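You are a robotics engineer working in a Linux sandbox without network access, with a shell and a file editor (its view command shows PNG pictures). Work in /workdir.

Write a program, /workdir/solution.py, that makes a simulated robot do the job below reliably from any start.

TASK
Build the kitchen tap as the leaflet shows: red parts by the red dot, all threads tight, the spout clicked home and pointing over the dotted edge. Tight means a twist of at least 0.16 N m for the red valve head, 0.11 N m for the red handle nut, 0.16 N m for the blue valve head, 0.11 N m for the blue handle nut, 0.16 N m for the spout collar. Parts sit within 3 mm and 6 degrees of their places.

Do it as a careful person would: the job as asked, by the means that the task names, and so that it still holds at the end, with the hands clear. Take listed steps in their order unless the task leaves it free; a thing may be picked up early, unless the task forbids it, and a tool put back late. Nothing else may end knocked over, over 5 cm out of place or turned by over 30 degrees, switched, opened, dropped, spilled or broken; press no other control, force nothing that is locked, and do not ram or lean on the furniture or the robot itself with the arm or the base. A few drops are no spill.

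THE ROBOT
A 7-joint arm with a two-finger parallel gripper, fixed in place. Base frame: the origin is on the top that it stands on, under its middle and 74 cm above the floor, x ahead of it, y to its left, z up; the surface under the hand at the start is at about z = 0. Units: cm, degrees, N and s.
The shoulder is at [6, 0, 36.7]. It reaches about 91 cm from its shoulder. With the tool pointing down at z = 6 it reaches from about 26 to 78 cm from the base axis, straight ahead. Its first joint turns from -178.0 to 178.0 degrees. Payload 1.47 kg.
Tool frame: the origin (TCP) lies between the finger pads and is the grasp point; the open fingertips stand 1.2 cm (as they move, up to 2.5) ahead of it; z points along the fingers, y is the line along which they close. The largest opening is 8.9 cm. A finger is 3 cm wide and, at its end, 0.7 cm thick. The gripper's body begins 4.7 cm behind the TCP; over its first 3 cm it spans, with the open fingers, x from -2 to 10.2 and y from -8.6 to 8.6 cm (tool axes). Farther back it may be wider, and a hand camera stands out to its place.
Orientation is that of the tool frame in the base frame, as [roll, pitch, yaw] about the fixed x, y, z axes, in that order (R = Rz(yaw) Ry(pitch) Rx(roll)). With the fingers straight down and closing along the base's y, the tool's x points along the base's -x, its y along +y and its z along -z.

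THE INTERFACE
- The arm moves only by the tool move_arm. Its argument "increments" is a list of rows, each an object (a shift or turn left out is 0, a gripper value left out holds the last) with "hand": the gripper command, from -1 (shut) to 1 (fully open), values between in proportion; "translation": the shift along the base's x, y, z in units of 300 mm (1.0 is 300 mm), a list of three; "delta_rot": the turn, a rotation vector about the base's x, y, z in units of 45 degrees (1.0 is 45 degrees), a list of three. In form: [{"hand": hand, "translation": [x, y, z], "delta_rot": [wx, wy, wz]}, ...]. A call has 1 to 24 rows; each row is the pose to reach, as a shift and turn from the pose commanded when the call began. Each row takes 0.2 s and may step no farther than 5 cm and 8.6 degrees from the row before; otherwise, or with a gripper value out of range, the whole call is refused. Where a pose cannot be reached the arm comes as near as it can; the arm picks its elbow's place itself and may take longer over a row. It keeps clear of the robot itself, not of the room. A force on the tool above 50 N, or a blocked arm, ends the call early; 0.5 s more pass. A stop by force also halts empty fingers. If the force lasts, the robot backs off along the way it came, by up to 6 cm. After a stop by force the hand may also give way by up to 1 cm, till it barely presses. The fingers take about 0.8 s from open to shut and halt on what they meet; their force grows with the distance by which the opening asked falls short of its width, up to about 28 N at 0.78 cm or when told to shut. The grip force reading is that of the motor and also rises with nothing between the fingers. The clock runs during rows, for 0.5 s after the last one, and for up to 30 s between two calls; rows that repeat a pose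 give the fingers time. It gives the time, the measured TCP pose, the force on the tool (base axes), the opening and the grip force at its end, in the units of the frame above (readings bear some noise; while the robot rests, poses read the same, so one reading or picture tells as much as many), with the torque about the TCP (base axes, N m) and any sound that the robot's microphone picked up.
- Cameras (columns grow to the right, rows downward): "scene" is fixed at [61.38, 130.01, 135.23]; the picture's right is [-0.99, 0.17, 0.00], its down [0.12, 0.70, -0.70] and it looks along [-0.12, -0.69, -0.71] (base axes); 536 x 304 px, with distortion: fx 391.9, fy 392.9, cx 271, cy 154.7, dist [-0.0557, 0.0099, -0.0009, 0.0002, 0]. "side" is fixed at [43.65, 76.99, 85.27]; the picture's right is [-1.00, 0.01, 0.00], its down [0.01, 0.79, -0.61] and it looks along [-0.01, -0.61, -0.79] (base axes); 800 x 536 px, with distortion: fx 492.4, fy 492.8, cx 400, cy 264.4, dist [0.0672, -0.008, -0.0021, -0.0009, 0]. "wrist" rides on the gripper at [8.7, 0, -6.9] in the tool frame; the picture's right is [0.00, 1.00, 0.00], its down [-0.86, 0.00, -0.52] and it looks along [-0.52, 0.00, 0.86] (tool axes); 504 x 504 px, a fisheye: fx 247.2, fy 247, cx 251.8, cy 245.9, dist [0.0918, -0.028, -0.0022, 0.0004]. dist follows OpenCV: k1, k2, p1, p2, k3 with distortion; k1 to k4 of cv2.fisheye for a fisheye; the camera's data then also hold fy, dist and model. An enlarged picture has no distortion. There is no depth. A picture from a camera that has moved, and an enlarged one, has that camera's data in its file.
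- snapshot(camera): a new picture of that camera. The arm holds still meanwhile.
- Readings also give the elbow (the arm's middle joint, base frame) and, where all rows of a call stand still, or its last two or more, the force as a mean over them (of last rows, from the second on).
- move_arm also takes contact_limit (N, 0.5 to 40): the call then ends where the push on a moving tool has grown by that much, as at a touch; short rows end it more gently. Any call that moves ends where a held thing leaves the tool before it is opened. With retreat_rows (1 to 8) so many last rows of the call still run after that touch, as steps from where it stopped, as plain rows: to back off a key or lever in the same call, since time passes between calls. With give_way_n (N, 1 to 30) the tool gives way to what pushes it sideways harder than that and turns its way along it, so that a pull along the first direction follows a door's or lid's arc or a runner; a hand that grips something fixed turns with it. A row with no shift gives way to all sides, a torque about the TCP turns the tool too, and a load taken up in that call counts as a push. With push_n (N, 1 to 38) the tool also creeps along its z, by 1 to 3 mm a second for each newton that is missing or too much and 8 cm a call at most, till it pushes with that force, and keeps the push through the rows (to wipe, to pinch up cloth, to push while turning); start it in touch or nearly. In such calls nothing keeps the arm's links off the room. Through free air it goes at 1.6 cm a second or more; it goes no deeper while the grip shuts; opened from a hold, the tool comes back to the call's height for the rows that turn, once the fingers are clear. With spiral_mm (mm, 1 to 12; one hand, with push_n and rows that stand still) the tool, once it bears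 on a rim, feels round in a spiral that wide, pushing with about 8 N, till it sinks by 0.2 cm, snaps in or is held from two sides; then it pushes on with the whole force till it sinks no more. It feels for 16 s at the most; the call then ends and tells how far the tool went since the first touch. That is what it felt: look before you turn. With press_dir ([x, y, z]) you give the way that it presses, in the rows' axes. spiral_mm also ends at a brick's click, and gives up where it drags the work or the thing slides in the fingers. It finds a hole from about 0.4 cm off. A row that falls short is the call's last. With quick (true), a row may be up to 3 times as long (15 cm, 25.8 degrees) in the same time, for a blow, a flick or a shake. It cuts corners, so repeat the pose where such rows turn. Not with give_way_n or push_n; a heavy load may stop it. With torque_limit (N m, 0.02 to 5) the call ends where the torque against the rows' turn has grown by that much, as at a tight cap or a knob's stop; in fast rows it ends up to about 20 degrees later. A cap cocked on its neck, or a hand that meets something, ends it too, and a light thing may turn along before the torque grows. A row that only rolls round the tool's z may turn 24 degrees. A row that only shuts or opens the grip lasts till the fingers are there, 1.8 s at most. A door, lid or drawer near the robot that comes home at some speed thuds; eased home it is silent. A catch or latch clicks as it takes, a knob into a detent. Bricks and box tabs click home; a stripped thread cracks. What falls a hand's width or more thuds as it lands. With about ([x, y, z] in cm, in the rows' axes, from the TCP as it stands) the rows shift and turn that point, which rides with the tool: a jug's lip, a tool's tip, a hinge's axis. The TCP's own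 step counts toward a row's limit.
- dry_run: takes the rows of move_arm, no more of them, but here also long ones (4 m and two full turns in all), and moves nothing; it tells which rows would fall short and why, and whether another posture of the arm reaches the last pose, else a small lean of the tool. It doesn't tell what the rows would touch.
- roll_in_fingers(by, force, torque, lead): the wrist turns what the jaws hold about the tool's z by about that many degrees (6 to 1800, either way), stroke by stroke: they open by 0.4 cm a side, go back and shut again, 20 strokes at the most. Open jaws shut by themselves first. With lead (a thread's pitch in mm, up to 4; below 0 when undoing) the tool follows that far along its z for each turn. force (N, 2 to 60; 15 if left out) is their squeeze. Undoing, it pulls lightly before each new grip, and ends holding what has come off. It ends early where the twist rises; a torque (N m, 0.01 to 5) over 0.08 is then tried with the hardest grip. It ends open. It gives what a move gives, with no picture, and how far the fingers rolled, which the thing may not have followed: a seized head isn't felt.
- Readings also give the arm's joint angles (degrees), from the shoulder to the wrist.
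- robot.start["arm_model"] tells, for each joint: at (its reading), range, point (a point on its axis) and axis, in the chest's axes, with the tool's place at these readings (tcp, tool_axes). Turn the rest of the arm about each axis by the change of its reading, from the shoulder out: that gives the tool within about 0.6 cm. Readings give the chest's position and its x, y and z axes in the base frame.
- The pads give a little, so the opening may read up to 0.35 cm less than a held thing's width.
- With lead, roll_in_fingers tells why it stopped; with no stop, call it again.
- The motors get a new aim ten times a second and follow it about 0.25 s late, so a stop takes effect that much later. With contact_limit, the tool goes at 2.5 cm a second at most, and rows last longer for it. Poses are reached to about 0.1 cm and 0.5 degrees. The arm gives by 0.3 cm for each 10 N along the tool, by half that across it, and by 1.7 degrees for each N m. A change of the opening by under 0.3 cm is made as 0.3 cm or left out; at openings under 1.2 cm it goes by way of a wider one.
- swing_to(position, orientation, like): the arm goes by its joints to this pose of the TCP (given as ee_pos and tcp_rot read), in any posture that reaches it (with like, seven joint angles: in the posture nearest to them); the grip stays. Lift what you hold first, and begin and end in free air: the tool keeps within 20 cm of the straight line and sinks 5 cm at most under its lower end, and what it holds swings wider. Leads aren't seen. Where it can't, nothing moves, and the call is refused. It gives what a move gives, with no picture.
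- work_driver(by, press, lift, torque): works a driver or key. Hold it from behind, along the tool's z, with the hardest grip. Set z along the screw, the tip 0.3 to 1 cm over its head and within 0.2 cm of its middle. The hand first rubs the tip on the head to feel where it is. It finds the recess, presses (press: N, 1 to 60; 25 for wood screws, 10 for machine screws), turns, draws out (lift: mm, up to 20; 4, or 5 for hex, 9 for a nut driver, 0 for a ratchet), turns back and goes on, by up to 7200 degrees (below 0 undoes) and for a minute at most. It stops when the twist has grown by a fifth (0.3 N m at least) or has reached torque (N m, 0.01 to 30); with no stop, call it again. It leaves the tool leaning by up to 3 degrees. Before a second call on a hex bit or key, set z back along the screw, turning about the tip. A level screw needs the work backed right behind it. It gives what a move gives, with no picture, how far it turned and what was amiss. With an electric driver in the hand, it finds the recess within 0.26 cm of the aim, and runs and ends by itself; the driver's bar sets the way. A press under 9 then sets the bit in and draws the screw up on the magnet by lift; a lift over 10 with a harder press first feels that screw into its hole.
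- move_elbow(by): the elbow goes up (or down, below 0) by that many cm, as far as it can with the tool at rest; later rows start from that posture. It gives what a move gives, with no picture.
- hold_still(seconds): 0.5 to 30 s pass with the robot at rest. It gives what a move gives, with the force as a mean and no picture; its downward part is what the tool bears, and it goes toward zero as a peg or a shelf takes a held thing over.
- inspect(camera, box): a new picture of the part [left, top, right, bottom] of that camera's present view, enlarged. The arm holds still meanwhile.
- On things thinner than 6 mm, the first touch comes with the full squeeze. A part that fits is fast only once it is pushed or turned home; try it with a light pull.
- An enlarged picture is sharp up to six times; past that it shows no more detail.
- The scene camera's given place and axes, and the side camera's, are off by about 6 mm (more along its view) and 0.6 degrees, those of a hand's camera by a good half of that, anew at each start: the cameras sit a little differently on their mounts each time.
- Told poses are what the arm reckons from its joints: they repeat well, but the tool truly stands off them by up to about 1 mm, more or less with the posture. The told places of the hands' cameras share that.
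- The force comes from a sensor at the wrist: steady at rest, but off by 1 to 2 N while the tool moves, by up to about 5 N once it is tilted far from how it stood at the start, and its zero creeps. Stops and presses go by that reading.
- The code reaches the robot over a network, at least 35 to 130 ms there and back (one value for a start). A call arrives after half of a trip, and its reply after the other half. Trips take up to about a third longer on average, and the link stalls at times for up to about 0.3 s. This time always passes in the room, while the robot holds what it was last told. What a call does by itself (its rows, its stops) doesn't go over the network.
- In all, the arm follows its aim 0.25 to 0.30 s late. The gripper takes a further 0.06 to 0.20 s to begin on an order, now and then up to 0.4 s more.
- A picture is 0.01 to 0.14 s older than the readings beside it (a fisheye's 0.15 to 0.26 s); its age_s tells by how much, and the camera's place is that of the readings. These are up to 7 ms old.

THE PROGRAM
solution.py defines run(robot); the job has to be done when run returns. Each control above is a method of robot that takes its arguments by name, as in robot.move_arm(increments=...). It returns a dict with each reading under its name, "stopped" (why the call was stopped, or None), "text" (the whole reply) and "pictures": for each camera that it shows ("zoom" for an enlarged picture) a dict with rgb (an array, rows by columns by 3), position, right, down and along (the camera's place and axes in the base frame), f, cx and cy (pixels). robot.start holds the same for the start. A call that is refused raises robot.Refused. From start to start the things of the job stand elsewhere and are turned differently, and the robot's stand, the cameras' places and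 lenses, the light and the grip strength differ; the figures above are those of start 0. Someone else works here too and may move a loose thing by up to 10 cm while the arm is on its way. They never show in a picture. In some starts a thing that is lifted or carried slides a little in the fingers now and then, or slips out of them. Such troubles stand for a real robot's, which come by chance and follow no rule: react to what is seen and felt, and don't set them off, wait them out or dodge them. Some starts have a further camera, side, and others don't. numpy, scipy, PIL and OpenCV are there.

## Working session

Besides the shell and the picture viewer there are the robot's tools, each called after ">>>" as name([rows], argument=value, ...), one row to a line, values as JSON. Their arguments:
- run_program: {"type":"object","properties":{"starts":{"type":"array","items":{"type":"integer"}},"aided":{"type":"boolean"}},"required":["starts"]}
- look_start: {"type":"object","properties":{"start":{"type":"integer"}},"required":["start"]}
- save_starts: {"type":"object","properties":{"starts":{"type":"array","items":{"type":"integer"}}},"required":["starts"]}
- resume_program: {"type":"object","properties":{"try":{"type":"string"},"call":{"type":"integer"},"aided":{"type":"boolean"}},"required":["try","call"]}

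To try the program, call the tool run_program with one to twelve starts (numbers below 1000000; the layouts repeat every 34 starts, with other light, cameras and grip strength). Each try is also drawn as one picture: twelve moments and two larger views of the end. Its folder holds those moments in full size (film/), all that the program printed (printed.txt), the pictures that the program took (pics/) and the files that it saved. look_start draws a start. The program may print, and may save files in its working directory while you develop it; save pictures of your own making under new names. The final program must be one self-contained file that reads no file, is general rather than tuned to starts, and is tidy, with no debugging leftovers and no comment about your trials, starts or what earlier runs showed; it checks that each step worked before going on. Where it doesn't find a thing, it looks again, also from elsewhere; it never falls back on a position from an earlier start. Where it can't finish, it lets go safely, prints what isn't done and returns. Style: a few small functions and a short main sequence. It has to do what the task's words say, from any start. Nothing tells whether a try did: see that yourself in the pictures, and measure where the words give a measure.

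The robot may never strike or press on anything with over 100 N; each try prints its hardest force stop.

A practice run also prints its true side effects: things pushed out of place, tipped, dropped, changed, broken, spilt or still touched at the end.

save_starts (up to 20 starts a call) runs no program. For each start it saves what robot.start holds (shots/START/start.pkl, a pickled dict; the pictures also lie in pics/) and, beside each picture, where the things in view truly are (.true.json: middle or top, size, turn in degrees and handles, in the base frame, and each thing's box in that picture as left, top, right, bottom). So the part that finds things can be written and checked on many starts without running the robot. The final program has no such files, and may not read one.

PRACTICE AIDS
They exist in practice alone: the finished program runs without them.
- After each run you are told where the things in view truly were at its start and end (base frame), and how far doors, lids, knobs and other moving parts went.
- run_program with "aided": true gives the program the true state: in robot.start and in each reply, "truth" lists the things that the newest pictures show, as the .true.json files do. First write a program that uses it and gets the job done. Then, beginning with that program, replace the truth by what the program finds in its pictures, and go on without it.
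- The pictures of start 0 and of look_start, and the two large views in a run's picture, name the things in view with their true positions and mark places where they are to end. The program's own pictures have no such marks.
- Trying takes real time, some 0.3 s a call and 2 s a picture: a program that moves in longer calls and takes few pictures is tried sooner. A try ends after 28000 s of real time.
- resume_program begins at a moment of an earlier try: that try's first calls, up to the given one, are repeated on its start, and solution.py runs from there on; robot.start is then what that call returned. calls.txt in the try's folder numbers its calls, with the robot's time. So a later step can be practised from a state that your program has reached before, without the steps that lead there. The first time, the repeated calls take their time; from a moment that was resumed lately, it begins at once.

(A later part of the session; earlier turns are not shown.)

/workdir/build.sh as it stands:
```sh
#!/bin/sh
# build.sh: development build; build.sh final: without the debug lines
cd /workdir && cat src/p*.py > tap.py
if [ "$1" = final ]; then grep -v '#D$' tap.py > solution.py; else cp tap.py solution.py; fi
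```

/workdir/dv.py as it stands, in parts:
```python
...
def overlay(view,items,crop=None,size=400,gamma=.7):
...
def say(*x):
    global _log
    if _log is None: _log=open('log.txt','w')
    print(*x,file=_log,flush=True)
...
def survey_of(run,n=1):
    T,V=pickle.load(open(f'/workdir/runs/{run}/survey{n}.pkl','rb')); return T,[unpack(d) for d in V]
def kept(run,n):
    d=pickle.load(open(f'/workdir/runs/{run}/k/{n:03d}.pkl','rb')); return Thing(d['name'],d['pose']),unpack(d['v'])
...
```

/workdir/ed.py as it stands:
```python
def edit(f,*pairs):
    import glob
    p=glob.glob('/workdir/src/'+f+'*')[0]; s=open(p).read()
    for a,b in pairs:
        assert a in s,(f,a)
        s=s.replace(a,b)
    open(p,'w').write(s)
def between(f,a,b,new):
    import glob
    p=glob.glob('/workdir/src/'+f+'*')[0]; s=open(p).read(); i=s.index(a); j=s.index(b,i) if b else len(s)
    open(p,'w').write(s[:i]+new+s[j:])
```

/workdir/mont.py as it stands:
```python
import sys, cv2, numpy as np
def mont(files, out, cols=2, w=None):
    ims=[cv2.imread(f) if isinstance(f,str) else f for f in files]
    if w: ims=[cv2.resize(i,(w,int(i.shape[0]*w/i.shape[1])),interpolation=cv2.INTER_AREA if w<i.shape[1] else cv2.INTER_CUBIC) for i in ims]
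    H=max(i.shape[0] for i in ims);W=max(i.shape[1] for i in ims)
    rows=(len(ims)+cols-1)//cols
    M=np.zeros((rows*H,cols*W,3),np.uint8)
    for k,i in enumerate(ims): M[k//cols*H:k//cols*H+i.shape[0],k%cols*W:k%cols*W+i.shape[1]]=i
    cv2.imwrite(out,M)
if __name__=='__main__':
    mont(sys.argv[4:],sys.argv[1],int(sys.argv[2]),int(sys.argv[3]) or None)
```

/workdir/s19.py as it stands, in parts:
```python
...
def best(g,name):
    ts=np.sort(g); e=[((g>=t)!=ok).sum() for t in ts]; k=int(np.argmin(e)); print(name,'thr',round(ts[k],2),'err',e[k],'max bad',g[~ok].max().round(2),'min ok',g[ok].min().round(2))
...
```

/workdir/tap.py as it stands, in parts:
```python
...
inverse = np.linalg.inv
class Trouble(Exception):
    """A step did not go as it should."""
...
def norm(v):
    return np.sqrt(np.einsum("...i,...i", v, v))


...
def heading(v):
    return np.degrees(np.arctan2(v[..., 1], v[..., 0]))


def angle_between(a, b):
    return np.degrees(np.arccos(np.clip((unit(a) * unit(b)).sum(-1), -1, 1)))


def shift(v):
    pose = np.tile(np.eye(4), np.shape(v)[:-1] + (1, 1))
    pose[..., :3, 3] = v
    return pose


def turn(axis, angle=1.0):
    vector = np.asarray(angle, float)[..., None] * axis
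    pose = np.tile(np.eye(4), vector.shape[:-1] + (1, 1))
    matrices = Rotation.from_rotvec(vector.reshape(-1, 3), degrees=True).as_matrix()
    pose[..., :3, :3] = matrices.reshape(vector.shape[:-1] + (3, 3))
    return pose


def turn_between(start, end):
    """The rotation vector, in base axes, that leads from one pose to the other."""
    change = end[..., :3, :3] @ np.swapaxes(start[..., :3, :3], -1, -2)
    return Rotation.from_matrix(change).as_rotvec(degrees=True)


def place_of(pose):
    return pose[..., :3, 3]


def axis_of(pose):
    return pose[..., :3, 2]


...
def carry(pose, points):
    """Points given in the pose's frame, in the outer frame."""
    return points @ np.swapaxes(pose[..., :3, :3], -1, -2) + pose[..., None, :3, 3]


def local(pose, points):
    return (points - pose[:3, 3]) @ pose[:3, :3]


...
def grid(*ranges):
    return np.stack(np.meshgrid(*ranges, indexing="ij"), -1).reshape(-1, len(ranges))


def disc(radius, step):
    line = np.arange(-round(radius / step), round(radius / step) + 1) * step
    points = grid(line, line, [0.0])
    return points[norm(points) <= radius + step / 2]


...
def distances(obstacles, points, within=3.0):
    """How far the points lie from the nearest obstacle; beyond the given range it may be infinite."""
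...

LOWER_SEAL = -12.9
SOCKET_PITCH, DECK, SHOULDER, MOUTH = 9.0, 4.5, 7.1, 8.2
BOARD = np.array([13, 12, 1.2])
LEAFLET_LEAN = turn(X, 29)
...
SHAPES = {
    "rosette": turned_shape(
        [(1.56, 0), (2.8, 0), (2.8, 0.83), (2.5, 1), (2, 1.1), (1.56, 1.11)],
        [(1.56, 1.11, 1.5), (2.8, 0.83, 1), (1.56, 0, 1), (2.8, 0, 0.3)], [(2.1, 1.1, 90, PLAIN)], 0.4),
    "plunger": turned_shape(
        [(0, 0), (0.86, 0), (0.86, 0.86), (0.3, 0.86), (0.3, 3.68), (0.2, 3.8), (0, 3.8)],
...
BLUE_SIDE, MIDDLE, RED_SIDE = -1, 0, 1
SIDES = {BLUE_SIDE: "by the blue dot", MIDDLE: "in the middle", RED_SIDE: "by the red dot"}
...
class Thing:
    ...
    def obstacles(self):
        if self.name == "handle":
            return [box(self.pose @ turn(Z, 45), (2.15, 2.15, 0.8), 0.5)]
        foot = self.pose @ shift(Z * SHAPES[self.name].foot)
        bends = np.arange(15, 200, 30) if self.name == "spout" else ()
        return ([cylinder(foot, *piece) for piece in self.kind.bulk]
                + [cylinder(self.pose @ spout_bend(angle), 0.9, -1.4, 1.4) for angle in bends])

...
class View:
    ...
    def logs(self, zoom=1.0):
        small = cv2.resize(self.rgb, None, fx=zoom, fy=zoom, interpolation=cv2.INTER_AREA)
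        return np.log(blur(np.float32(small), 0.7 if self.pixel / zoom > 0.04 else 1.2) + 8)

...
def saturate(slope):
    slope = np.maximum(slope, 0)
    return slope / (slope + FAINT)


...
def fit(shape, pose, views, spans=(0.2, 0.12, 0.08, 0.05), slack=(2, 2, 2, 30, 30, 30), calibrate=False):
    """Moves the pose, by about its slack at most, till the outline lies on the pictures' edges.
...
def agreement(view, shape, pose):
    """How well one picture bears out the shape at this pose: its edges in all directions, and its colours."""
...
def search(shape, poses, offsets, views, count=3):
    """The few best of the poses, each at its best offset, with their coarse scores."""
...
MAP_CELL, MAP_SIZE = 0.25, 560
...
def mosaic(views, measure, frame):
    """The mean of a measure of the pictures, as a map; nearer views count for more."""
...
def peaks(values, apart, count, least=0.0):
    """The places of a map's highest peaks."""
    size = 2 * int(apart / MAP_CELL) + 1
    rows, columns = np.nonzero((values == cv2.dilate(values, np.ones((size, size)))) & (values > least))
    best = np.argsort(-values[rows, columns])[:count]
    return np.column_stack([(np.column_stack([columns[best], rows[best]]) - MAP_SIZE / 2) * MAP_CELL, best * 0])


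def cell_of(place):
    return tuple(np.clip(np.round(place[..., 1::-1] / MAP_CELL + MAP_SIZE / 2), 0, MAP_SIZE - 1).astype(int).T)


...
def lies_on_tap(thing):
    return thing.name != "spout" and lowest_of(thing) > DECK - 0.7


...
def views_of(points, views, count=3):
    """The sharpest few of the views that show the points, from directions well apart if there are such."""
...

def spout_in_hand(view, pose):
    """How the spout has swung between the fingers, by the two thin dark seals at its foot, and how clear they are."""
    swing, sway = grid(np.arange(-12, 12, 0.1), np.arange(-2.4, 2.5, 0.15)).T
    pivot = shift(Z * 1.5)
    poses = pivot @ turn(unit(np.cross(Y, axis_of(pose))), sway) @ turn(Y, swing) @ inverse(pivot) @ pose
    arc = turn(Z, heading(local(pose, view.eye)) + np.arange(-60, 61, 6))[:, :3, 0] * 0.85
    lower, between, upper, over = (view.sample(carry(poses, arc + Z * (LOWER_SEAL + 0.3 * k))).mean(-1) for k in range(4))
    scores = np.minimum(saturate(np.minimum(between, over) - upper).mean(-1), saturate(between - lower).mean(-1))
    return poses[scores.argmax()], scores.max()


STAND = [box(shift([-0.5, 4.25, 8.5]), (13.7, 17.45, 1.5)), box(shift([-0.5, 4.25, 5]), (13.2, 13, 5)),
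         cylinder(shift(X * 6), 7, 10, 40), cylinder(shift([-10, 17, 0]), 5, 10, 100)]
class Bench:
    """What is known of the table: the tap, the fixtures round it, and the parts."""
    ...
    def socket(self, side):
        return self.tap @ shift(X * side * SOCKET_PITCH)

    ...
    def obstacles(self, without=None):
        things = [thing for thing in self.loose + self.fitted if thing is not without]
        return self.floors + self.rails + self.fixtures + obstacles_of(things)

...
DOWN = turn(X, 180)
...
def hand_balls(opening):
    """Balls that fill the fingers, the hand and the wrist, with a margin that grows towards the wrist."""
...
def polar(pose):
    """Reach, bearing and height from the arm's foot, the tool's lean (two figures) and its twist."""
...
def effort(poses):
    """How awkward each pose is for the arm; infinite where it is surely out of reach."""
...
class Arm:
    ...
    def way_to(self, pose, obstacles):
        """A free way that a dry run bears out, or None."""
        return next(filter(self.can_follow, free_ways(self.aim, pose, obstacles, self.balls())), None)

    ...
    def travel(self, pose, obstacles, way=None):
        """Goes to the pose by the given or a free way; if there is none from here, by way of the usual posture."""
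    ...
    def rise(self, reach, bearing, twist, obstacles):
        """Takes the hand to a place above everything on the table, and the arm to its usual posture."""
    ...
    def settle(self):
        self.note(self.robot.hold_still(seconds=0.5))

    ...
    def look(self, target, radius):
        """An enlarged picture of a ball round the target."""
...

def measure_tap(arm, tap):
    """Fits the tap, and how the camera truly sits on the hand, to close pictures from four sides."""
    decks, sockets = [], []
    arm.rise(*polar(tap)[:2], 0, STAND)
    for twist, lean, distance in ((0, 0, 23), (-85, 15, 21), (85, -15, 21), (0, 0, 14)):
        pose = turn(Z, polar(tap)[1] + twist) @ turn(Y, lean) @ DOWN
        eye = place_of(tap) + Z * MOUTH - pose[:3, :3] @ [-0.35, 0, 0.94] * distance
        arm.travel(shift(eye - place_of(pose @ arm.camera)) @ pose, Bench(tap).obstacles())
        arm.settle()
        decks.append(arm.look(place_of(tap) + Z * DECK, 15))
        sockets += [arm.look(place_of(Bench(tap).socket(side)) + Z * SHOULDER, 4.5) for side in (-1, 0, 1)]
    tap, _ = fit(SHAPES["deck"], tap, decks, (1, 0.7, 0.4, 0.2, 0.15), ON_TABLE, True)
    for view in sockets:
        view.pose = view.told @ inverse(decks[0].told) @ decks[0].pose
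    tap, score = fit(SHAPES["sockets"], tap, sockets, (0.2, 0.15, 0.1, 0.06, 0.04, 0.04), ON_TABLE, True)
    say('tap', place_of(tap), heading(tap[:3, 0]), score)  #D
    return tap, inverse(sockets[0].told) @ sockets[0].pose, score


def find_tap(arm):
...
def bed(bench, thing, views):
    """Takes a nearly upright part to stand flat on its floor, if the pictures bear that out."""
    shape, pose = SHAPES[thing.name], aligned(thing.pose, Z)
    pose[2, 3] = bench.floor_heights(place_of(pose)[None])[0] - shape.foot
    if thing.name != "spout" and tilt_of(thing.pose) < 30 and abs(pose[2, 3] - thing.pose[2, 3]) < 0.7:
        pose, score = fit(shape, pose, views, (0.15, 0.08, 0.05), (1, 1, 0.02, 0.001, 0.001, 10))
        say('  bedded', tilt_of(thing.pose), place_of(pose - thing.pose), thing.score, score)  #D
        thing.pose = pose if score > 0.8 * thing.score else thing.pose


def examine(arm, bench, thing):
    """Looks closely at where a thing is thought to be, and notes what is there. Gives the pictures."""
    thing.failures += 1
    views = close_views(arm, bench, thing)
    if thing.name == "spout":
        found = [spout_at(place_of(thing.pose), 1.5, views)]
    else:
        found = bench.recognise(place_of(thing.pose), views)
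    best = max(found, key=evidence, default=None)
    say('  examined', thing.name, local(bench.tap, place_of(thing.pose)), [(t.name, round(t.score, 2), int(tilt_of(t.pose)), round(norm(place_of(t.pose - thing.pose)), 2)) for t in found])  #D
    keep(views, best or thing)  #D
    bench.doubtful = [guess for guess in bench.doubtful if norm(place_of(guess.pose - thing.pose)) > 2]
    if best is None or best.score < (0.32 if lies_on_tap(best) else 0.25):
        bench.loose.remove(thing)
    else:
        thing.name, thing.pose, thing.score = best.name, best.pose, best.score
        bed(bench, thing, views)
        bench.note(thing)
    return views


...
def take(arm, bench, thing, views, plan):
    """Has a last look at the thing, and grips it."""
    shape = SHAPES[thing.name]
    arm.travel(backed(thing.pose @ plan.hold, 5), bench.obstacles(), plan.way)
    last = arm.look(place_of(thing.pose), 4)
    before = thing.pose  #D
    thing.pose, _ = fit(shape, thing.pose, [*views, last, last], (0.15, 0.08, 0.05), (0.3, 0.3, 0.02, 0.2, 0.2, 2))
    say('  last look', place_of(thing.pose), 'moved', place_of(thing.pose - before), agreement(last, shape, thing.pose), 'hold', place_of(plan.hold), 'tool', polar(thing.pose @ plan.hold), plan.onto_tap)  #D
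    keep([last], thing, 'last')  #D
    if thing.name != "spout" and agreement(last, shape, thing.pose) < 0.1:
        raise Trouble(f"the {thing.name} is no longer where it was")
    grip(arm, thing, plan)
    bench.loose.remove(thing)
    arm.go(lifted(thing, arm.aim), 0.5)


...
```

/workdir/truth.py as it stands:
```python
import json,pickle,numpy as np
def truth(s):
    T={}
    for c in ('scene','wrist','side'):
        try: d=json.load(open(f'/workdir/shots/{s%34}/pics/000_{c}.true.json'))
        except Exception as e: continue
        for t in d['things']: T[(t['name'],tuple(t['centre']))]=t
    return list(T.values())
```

```bash
cd /workdir && grep -A1 "examined blue head" runs/019_start41/log.txt | grep "\[k"; cat > s38.py <<'E'
from dv import *
ims=[]
for run,n in (('020_start54',51),('019_start41',int(re.findall(r'examined blue head.*\n.*\[k (\d+)',open('/workdir/runs/019_start41/log.txt').read())[0]))):
    t,v=kept(run,n-1); t,w=kept(run,n)
    for x in (v,w):
        p,s=fit(SHAPES['blue head'],t.pose,[x],(0.3,0.15,0.08,0.05),(1,1,1,.01,.01,.01))
        print(run,place_of(t.pose),'eye',x.eye,agreement(x,SHAPES['blue head'],t.pose),'alone',place_of(p-t.pose),s)
        ims.append(overlay(x,[('blue head',t.pose)],(place_of(t.pose),4),400,.8))
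mont(ims,'/tmp/m.png',4)
E
./py s38.py
```

```text
   [k 18 ]
   [k 22 ]
020_start54 [25.2  -9.2   4.59] eye [33.64  0.61 19.91] 0.21255760653767583 alone [ 0.03 -0.    0.  ] 0.2564141342253401
020_start54 [25.2  -9.2   4.59] eye [ 22.15 -22.22  19.92] 0.13474050116407765 alone [-0.11 -0.05  0.06] 0.28709027243845764
019_start41 [49.91 14.5   4.73] eye [55.38 12.16 21.71] 0.4006611558526416 alone [-0.03  0.01 -0.1 ] 0.4041962162817988
019_start41 [49.91 14.5   4.73] eye [43.25 16.5  23.82] 0.11911864815023937 alone [-0.16  0.09  0.35] 0.24818824936568376
```

View /tmp/m.png

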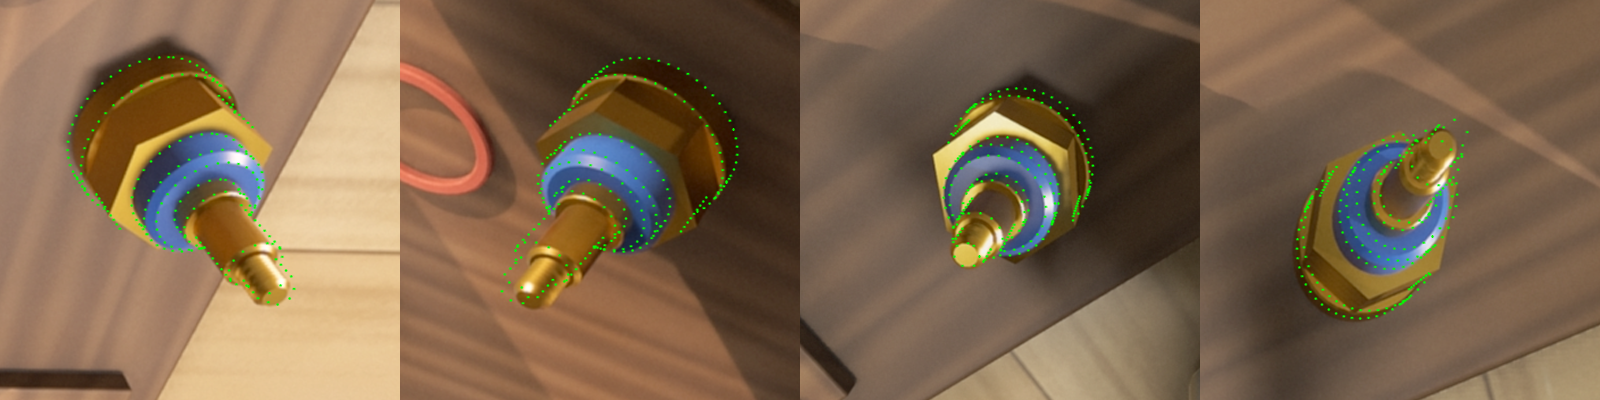

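```bash
cd /workdir && cat > e4.py <<'E'
from ed import *
between('p6','def measure_tap(arm, tap):','    tap, _ = fit(SHAPES["deck"]','''def measure_tap(arm, tap):
    """Fits the tap, and how the camera truly sits on the hand, to close pictures from many sides."""
    decks, sockets, bench = [], [], Bench(tap)
    arm.rise(*polar(tap)[:2], 0, STAND)
    for over, twist, lean, distance in ((MIDDLE, 0, 0, 25), (BLUE_SIDE, -85, 15, 24), (RED_SIDE, -60, -10, 14),
                                        (MIDDLE, 0, -10, 13), (BLUE_SIDE, 60, -10, 14), (RED_SIDE, 85, 15, 24)):
        pose = turn(Z, polar(bench.socket(over))[1] + twist) @ turn(Y, lean) @ DOWN
        eye = place_of(bench.socket(over)) + Z * MOUTH - pose[:3, :3] @ [-0.35, 0, 0.94] * distance
        pose = shift(eye - place_of(pose @ arm.camera)) @ pose
        way = arm.way_to(pose, bench.obstacles())
        if way is not None:
            arm.travel(pose, bench.obstacles(), way)
            arm.settle()
            decks.append(arm.look(place_of(tap) + Z * DECK, 15))
            tops = [place_of(bench.socket(side)) + Z * SHOULDER for side in SIDES]
            sockets += [arm.look(top, 4.5) for top in tops if angle_between(top - eye, axis_of(pose @ arm.camera)) < 55]
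    if len(decks) < 4:
        raise Trouble("the tap cannot be seen from all sides")
''')
edit('p6',("    say('tap', place_of(tap), heading(tap[:3, 0]), score)  #D\n","    say('tap', place_of(tap), heading(tap[:3, 0]), score, len(decks), len(sockets), 'mount', place_of(inverse(sockets[0].told) @ sockets[0].pose), turn_between(np.eye(4), inverse(sockets[0].told) @ sockets[0].pose))  #D\n    import pickle; pickle.dump([[dict(pose=v.told, f=v.f, centre=v.centre, pixel=v.pixel, jpg=cv2.imencode('.png', v.rgb)[1], clear=np.packbits(v.clear)) for v in vs] for vs in (decks, sockets)] + [tap], open('cal.pkl', 'wb'))  #D\n"),
('''        thing.pose = pose if score > 0.8 * thing.score else thing.pose
''','''        thing.pose = pose if score > 0.75 * thing.score or pose[2, 3] > thing.pose[2, 3] else thing.pose
'''),
('''    if best is None or best.score < (0.32 if lies_on_tap(best) else 0.25):
''','''    if best is None or best.score < (0.32 if lies_on_tap(best) else 0.15 if confirms(best, thing) else 0.25):
'''),
('''def examine(arm, bench, thing):''','''def confirms(seen, thing):
    """Whether what is seen is much what was clearly seen there before."""
    return (seen.name == thing.name and thing.score > 0.3 and norm(place_of(seen.pose - thing.pose)) < 0.8
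            and angle_between(axis_of(seen.pose), axis_of(thing.pose)) < 10)


def examine(arm, bench, thing):'''))
edit('p8',('''    thing.pose, _ = fit(shape, thing.pose, [*views, last, last], (0.15, 0.08, 0.05), (0.3, 0.3, 0.02, 0.2, 0.2, 2))
''','''    fits = [fit(shape, thing.pose, some, (0.2, 0.15, 0.08, 0.05), (0.3, 0.3, 0.02, 0.2, 0.2, 2))[0]
            for some in ([*views, last, last], [last])]
    together, alone = (agreement(last, shape, pose) for pose in fits)
    thing.pose = fits[int(alone > 1.15 * together + 0.04 and thing.name != "spout")]
'''),("agreement(last, shape, thing.pose), 'hold'","together, alone, 'hold'"),
('''thing.name != "spout" and agreement(last, shape, thing.pose) < 0.1:''','''thing.name != "spout" and max(together, alone) < 0.12:'''))
E
python3 e4.py && ./build.sh && cat > s39.py <<'E'
from dv import *
C=shift([8.7,0,-6.9]); C[:3,:3]=np.array([[0,1,0],[-.857,0,-.515],[-.515,0,.857]]).T
for tap in (shift([32.2,-30,0])@turn(Z,90),shift([36.9,-8.5,0])@turn(Z,45),shift([51,5.4,0])@turn(Z,45),shift([32.2,20,0])@turn(Z,90)):
  bench=Bench(tap)
  for over, twist, lean, distance in ((MIDDLE, 0, 0, 25), (BLUE_SIDE, -85, 15, 24), (RED_SIDE, -60, -10, 14),(MIDDLE, 0, -10, 13), (BLUE_SIDE, 60, -10, 14), (RED_SIDE, 85, 15, 24)):
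        pose = turn(Z, polar(bench.socket(over))[1] + twist) @ turn(Y, lean) @ DOWN
        eye = place_of(bench.socket(over)) + Z * MOUTH - pose[:3, :3] @ [-0.35, 0, 0.94] * distance
        pose = shift(eye - place_of(pose @ C)) @ pose
        b=hand_balls(8.9); low=(carry(pose,b[:,:3])[:,2]-b[:,3]).min()
        print(polar(pose).round(),effort(pose).round(1),'low',low.round(1),'slant',angle_between(eye-place_of(bench.socket(over))-Z*MOUTH,Z).round(),[int(angle_between(place_of(bench.socket(s))+Z*7-eye,axis_of(pose@C))) for s in SIDES])
E
./py s39.py
```

```text
[ 40. -49.  25.  -0.  -0.   0.] 0.0 low 23.5 slant 20.0 [29, 11, 11]
[ 47. -61.  23.  15.   2. -80.] 0.4 low 21.8 slant 35.0 [12, 14, 23]
[ 31. -31.  14.  -9.  -4. -68.] 0.2 low 12.2 slant 10.0 [66, 44, 11]
[ 35. -49.  13.  -0. -10.  -0.] 0.0 low 11.2 slant 10.0 [43, 11, 22]
[ 45. -61.  14.   9.  -4.  65.] 0.2 low 12.2 slant 10.0 [11, 33, 51]
[ 34. -32.  23. -15.   3.  79.] 0.4 low 21.8 slant 35.0 [20, 12, 12]
[ 32. -15.  25.  -0.   0.  -0.] 0.0 low 23.5 slant 20.0 [15, 11, 27]
[ 29. -39.  23.  15.   3. -78.] 0.4 low 21.8 slant 35.0 [12, 5, 13]
[ 35.   4.  14.  -9.  -4. -67.] 0.2 low 12.2 slant 10.0 [55, 36, 11]
[ 27. -15.  13.  -0. -10.  -0.] 0.0 low 11.2 slant 10.0 [27, 11, 40]
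[ 27. -40.  14.   9.  -4.  69.] 0.2 low 12.2 slant 10.0 [11, 43, 66]
[ 38.   2.  23. -15.   3.  79.] 0.4 low 21.8 slant 35.0 [18, 10, 12]
[45.  7. 25. -0.  0. -0.] 0.0 low 23.5 slant 20.0 [10, 11, 29]
[ 39.  -7.  23.  15.   3. -80.] 0.4 low 21.8 slant 35.0 [12, 13, 22]
[ 50.  18.  14.  -9.  -4. -65.] 0.2 low 12.2 slant 10.0 [51, 32, 11]
[ 40.   7.  13.  -0. -10.  -0.] 0.0 low 11.2 slant 10.0 [22, 11, 43]
[36. -8. 14.  9. -4. 67.] 0.2 low 12.2 slant 10.0 [11, 43, 66]
[ 53.  17.  23. -15.   2.  81.] 0.4 low 21.8 slant 35.0 [24, 14, 12]
[33. 37. 25. -0. -0.  0.] 0.0 low 23.5 slant 20.0 [14, 11, 28]
[ 29.  15.  23.  15.   3. -78.] 0.4 low 21.8 slant 35.0 [12, 7, 15]
[ 37.  54.  14.  -9.  -4. -67.] 0.2 low 12.2 slant 10.0 [54, 35, 11]
[ 28.  37.  13.  -0. -10.  -0.] 0.0 low 11.2 slant 10.0 [25, 11, 41]
[26. 14. 14.  9. -4. 69.] 0.2 low 12.2 slant 10.0 [11, 44, 66]
[ 40.  53.  23. -15.   3.  80.] 0.4 low 21.8 slant 35.0 [20, 11, 12]
```

```bash
cd /workdir && grep -h "DROP" runs/020_start*/log.txt; cat > s40.py <<'E'
from dv import *
ims=[]
for s in (35,37,40,42,43):
    T,V=survey_of(f'020_start{s}',2); level=T@shift(Z*1.5)
    im=np.dstack([mosaic(V,lambda v:np.float32(v.rgb[...,c]),level) for c in (2,1,0)])
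    im=im[280-100:280+130,280-250:280+60][::-1]
    ims.append(cv2.resize(np.uint8(255*(im/255)**.7),None,fx=2,fy=2,interpolation=cv2.INTER_CUBIC))
mont(ims,'/tmp/m.png',3)
E
./py s40.py
```

```text
DROP spout [-27.77  -7.76  25.14]
DROP spout [-20.58  -8.63  24.86]
DROP spout [-12.84  -7.27  24.68]
DROP spout [-5.09 -3.75 24.37]
DROP spout [-35.14  -4.79  25.33]
```

View /tmp/m.png

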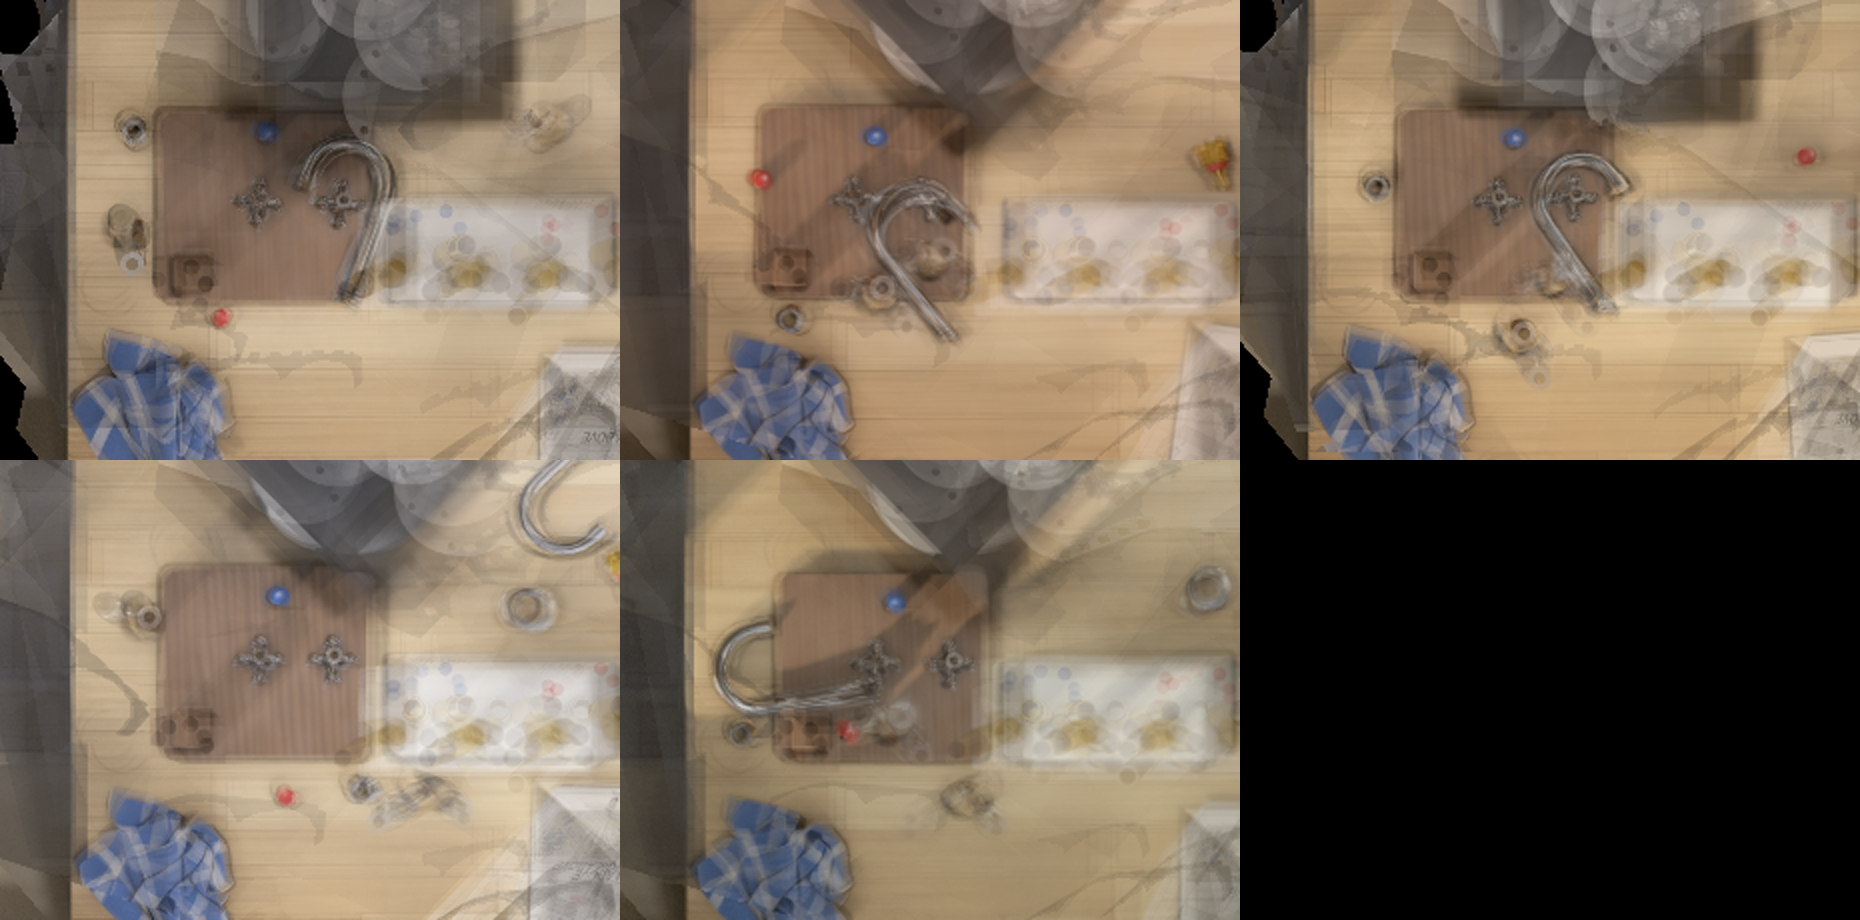

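```bash
cd /workdir && cat > e5.py <<'E'
from ed import *
edit('p4',('''def spout_in_hand(view, pose):''','''def streaks(view):
    """High where the picture is full of fine edges, as along a chrome tube."""
    slope = norm(norm(np.stack(np.gradient(view.logs(), axis=(0, 1)), -1)))
    return np.float32(saturate(slope * 0.02 / view.pixel))


def spout_lying(views, frame):
    """The spout, fallen on its side: first by its shape in a map of the table, then in the pictures."""
    values, found = mosaic(views, streaks, frame), []
    cells = grid(*[np.arange(-70, 71) * MAP_CELL] * 2, [0]).reshape(141, 141, 3).swapaxes(0, 1)
    for face, bearing in itertools.product((90, -90), range(0, 360, 6)):
        pose = turn(Z, bearing) @ turn(X, face) @ shift(-X * 5)
        apart = distances(Thing("spout", pose).obstacles(), cells)
        on, beside = apart == 0, (apart > 0.6) & (apart < 2)
        scores = cv2.filter2D(values, -1, np.float32(on / on.sum() - beside / beside.sum()))
        found += [(scores[cell_of(place)], frame @ shift(place) @ pose) for place in peaks(scores, 10, 2)]
    guesses = []
    for _, pose in sorted(found, key=lambda result: -result[0]):
        if len(guesses) < 6 and all(norm(carry(pose - other, SPOUT_MARKS)).max() > 3.5 for other in guesses):
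            guesses.append(pose)
    near = [(pose, views_of(carry(pose, SPOUT_MARKS), views)) for pose in guesses]
    say('lying', [round(float(s), 2) for s, p in sorted(found, key=lambda r: -r[0]) if any(p is g for g in guesses)])  #D
    return max((spout_near(pose, some, 1) for pose, some in near if len(some) > 1), key=lambda thing: thing.score, default=None)


def spout_near(pose, views, doubt):
    """The spout, lying about as given; the doubt is 1 if its height and tilt are unknown."""
    middle = shift([3, 0, -2])
    for share in (doubt, doubt / 3):
        spins = grid(*[np.linspace(-1, 1, count) * most for count, most in ((9, 24), (5, 6), (7, 24))])
        rises = shift(np.outer(np.linspace(-1.5, 1.5 + 1.5 * (share == 1), 7) * share, Z))
        poses = (rises[:, None] @ pose @ middle @ turn(spins * share) @ inverse(middle)).reshape(-1, 4, 4)
        pose = search(SHAPES["spout"], poses, disc(0.4 + share, 0.2), views, 1)[0][0]
    return Thing("spout", *fit(SHAPES["spout"], pose, views, (0.3, 0.15, 0.08, 0.05), (1, 1, 1, 5, 5, 5)))


def spout_in_hand(view, pose):'''))
edit('p2',('LOWER_SEAL = -12.9\n','LOWER_SEAL = -12.9\nSPOUT_MARKS = np.array([(0, 0, -3), (0, 0, -12), (5, 0, 5), (10, 0, -1)])\n'))
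E
python3 e5.py && ./build.sh && cat > s41.py <<'E'
from dv import *
import tap as TP, dbg
TP.say=print
ims=[]
for a in sys.argv[1:]:
    run,n=a.split(':')
    T,V=survey_of(run,int(n)); t0=time.time()
    t=spout_lying(V,T@shift(Z*1.8)); print(a,local(T,place_of(t.pose)),'axis',axis_of(inverse(T)@t.pose),'y',t.pose[2,1].round(2),round(t.score,2),round(time.time()-t0,1))
    v=views_of(carry(t.pose,SPOUT_MARKS),V)[0]
    ims.append(overlay(v,[('spout',t.pose)],(carry(t.pose,np.array([[3,0,-3]]))[0],13),330))
mont(ims,'/tmp/m.png',5)
E
./py s41.py 020_start{35,37,40,42,43}:2 020_start{35,37,40,42,43}:3  020_start{35,42}:1
```

```text
lying [0.25, 0.24, 0.24, 0.2, 0.2, 0.2]
020_start35:2 [-14.67   7.15   1.76] axis [0.36 0.93 0.05] y 1.0 0.25 6.5
lying [0.22, 0.19, 0.19, 0.18, 0.17, 0.17]
020_start37:2 [-29.62   0.64   1.85] axis [-0.63  0.78  0.01] y -0.98 0.33 6.7
lying [0.26, 0.22, 0.21, 0.2, 0.2, 0.2]
020_start40:2 [-24.4    4.4    1.43] axis [-0.58  0.81  0.01] y -1.0 0.36 7.0
lying [0.28, 0.21, 0.19, 0.19, 0.19, 0.19]
020_start42:2 [ 5.09 30.04  1.05] axis [-0.76 -0.65  0.01] y 1.0 0.35 6.4
lying [0.29, 0.28, 0.25, 0.25, 0.22, 0.22]
020_start43:2 [-44.8    1.48   1.84] axis [-0.98 -0.16 -0.09] y -0.98 0.25 5.3
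lying [0.29, 0.23, 0.21, 0.21, 0.21, 0.2]
020_start35:3 [-14.84   6.88   1.86] axis [0.38 0.92 0.08] y 1.0 0.32 7.3
lying [0.2, 0.19, 0.19, 0.19, 0.18, 0.18]
020_start37:3 [-29.75   0.67   2.16] axis [-0.63  0.78 -0.01] y -0.99 0.39 5.9
lying [0.27, 0.2, 0.2, 0.2, 0.2, 0.2]
020_start40:3 [-24.33   4.18   1.71] axis [-0.61  0.79 -0.01] y -1.0 0.34 7.5
lying [0.23, 0.2, 0.18, 0.18, 0.18, 0.18]
020_start42:3 [ 4.46 30.    0.79] axis [-0.74 -0.67 -0.05] y 1.0 0.29 7.1
lying [0.21, 0.18, 0.18, 0.18, 0.18, 0.17]
020_start43:3 [-44.92   1.28   2.1 ] axis [-0.99 -0.08 -0.14] y -0.97 0.3 6.3
lying [0.2, 0.2, 0.19, 0.19, 0.19, 0.18]Traceback (most recent call last):
  File "/workdir/s41.py", line 8, in <module>
    t=spout_lying(V,T@shift(Z*1.8)); print(a,local(T,place_of(t.pose)),'axis',axis_of(inverse(T)@t.pose),'y',t.pose[2,1].round(2),round(t.score,2),round(time.time()-t0,1))
                                                              ^^^^^^
AttributeError: 'NoneType' object has no attribute 'pose'
```

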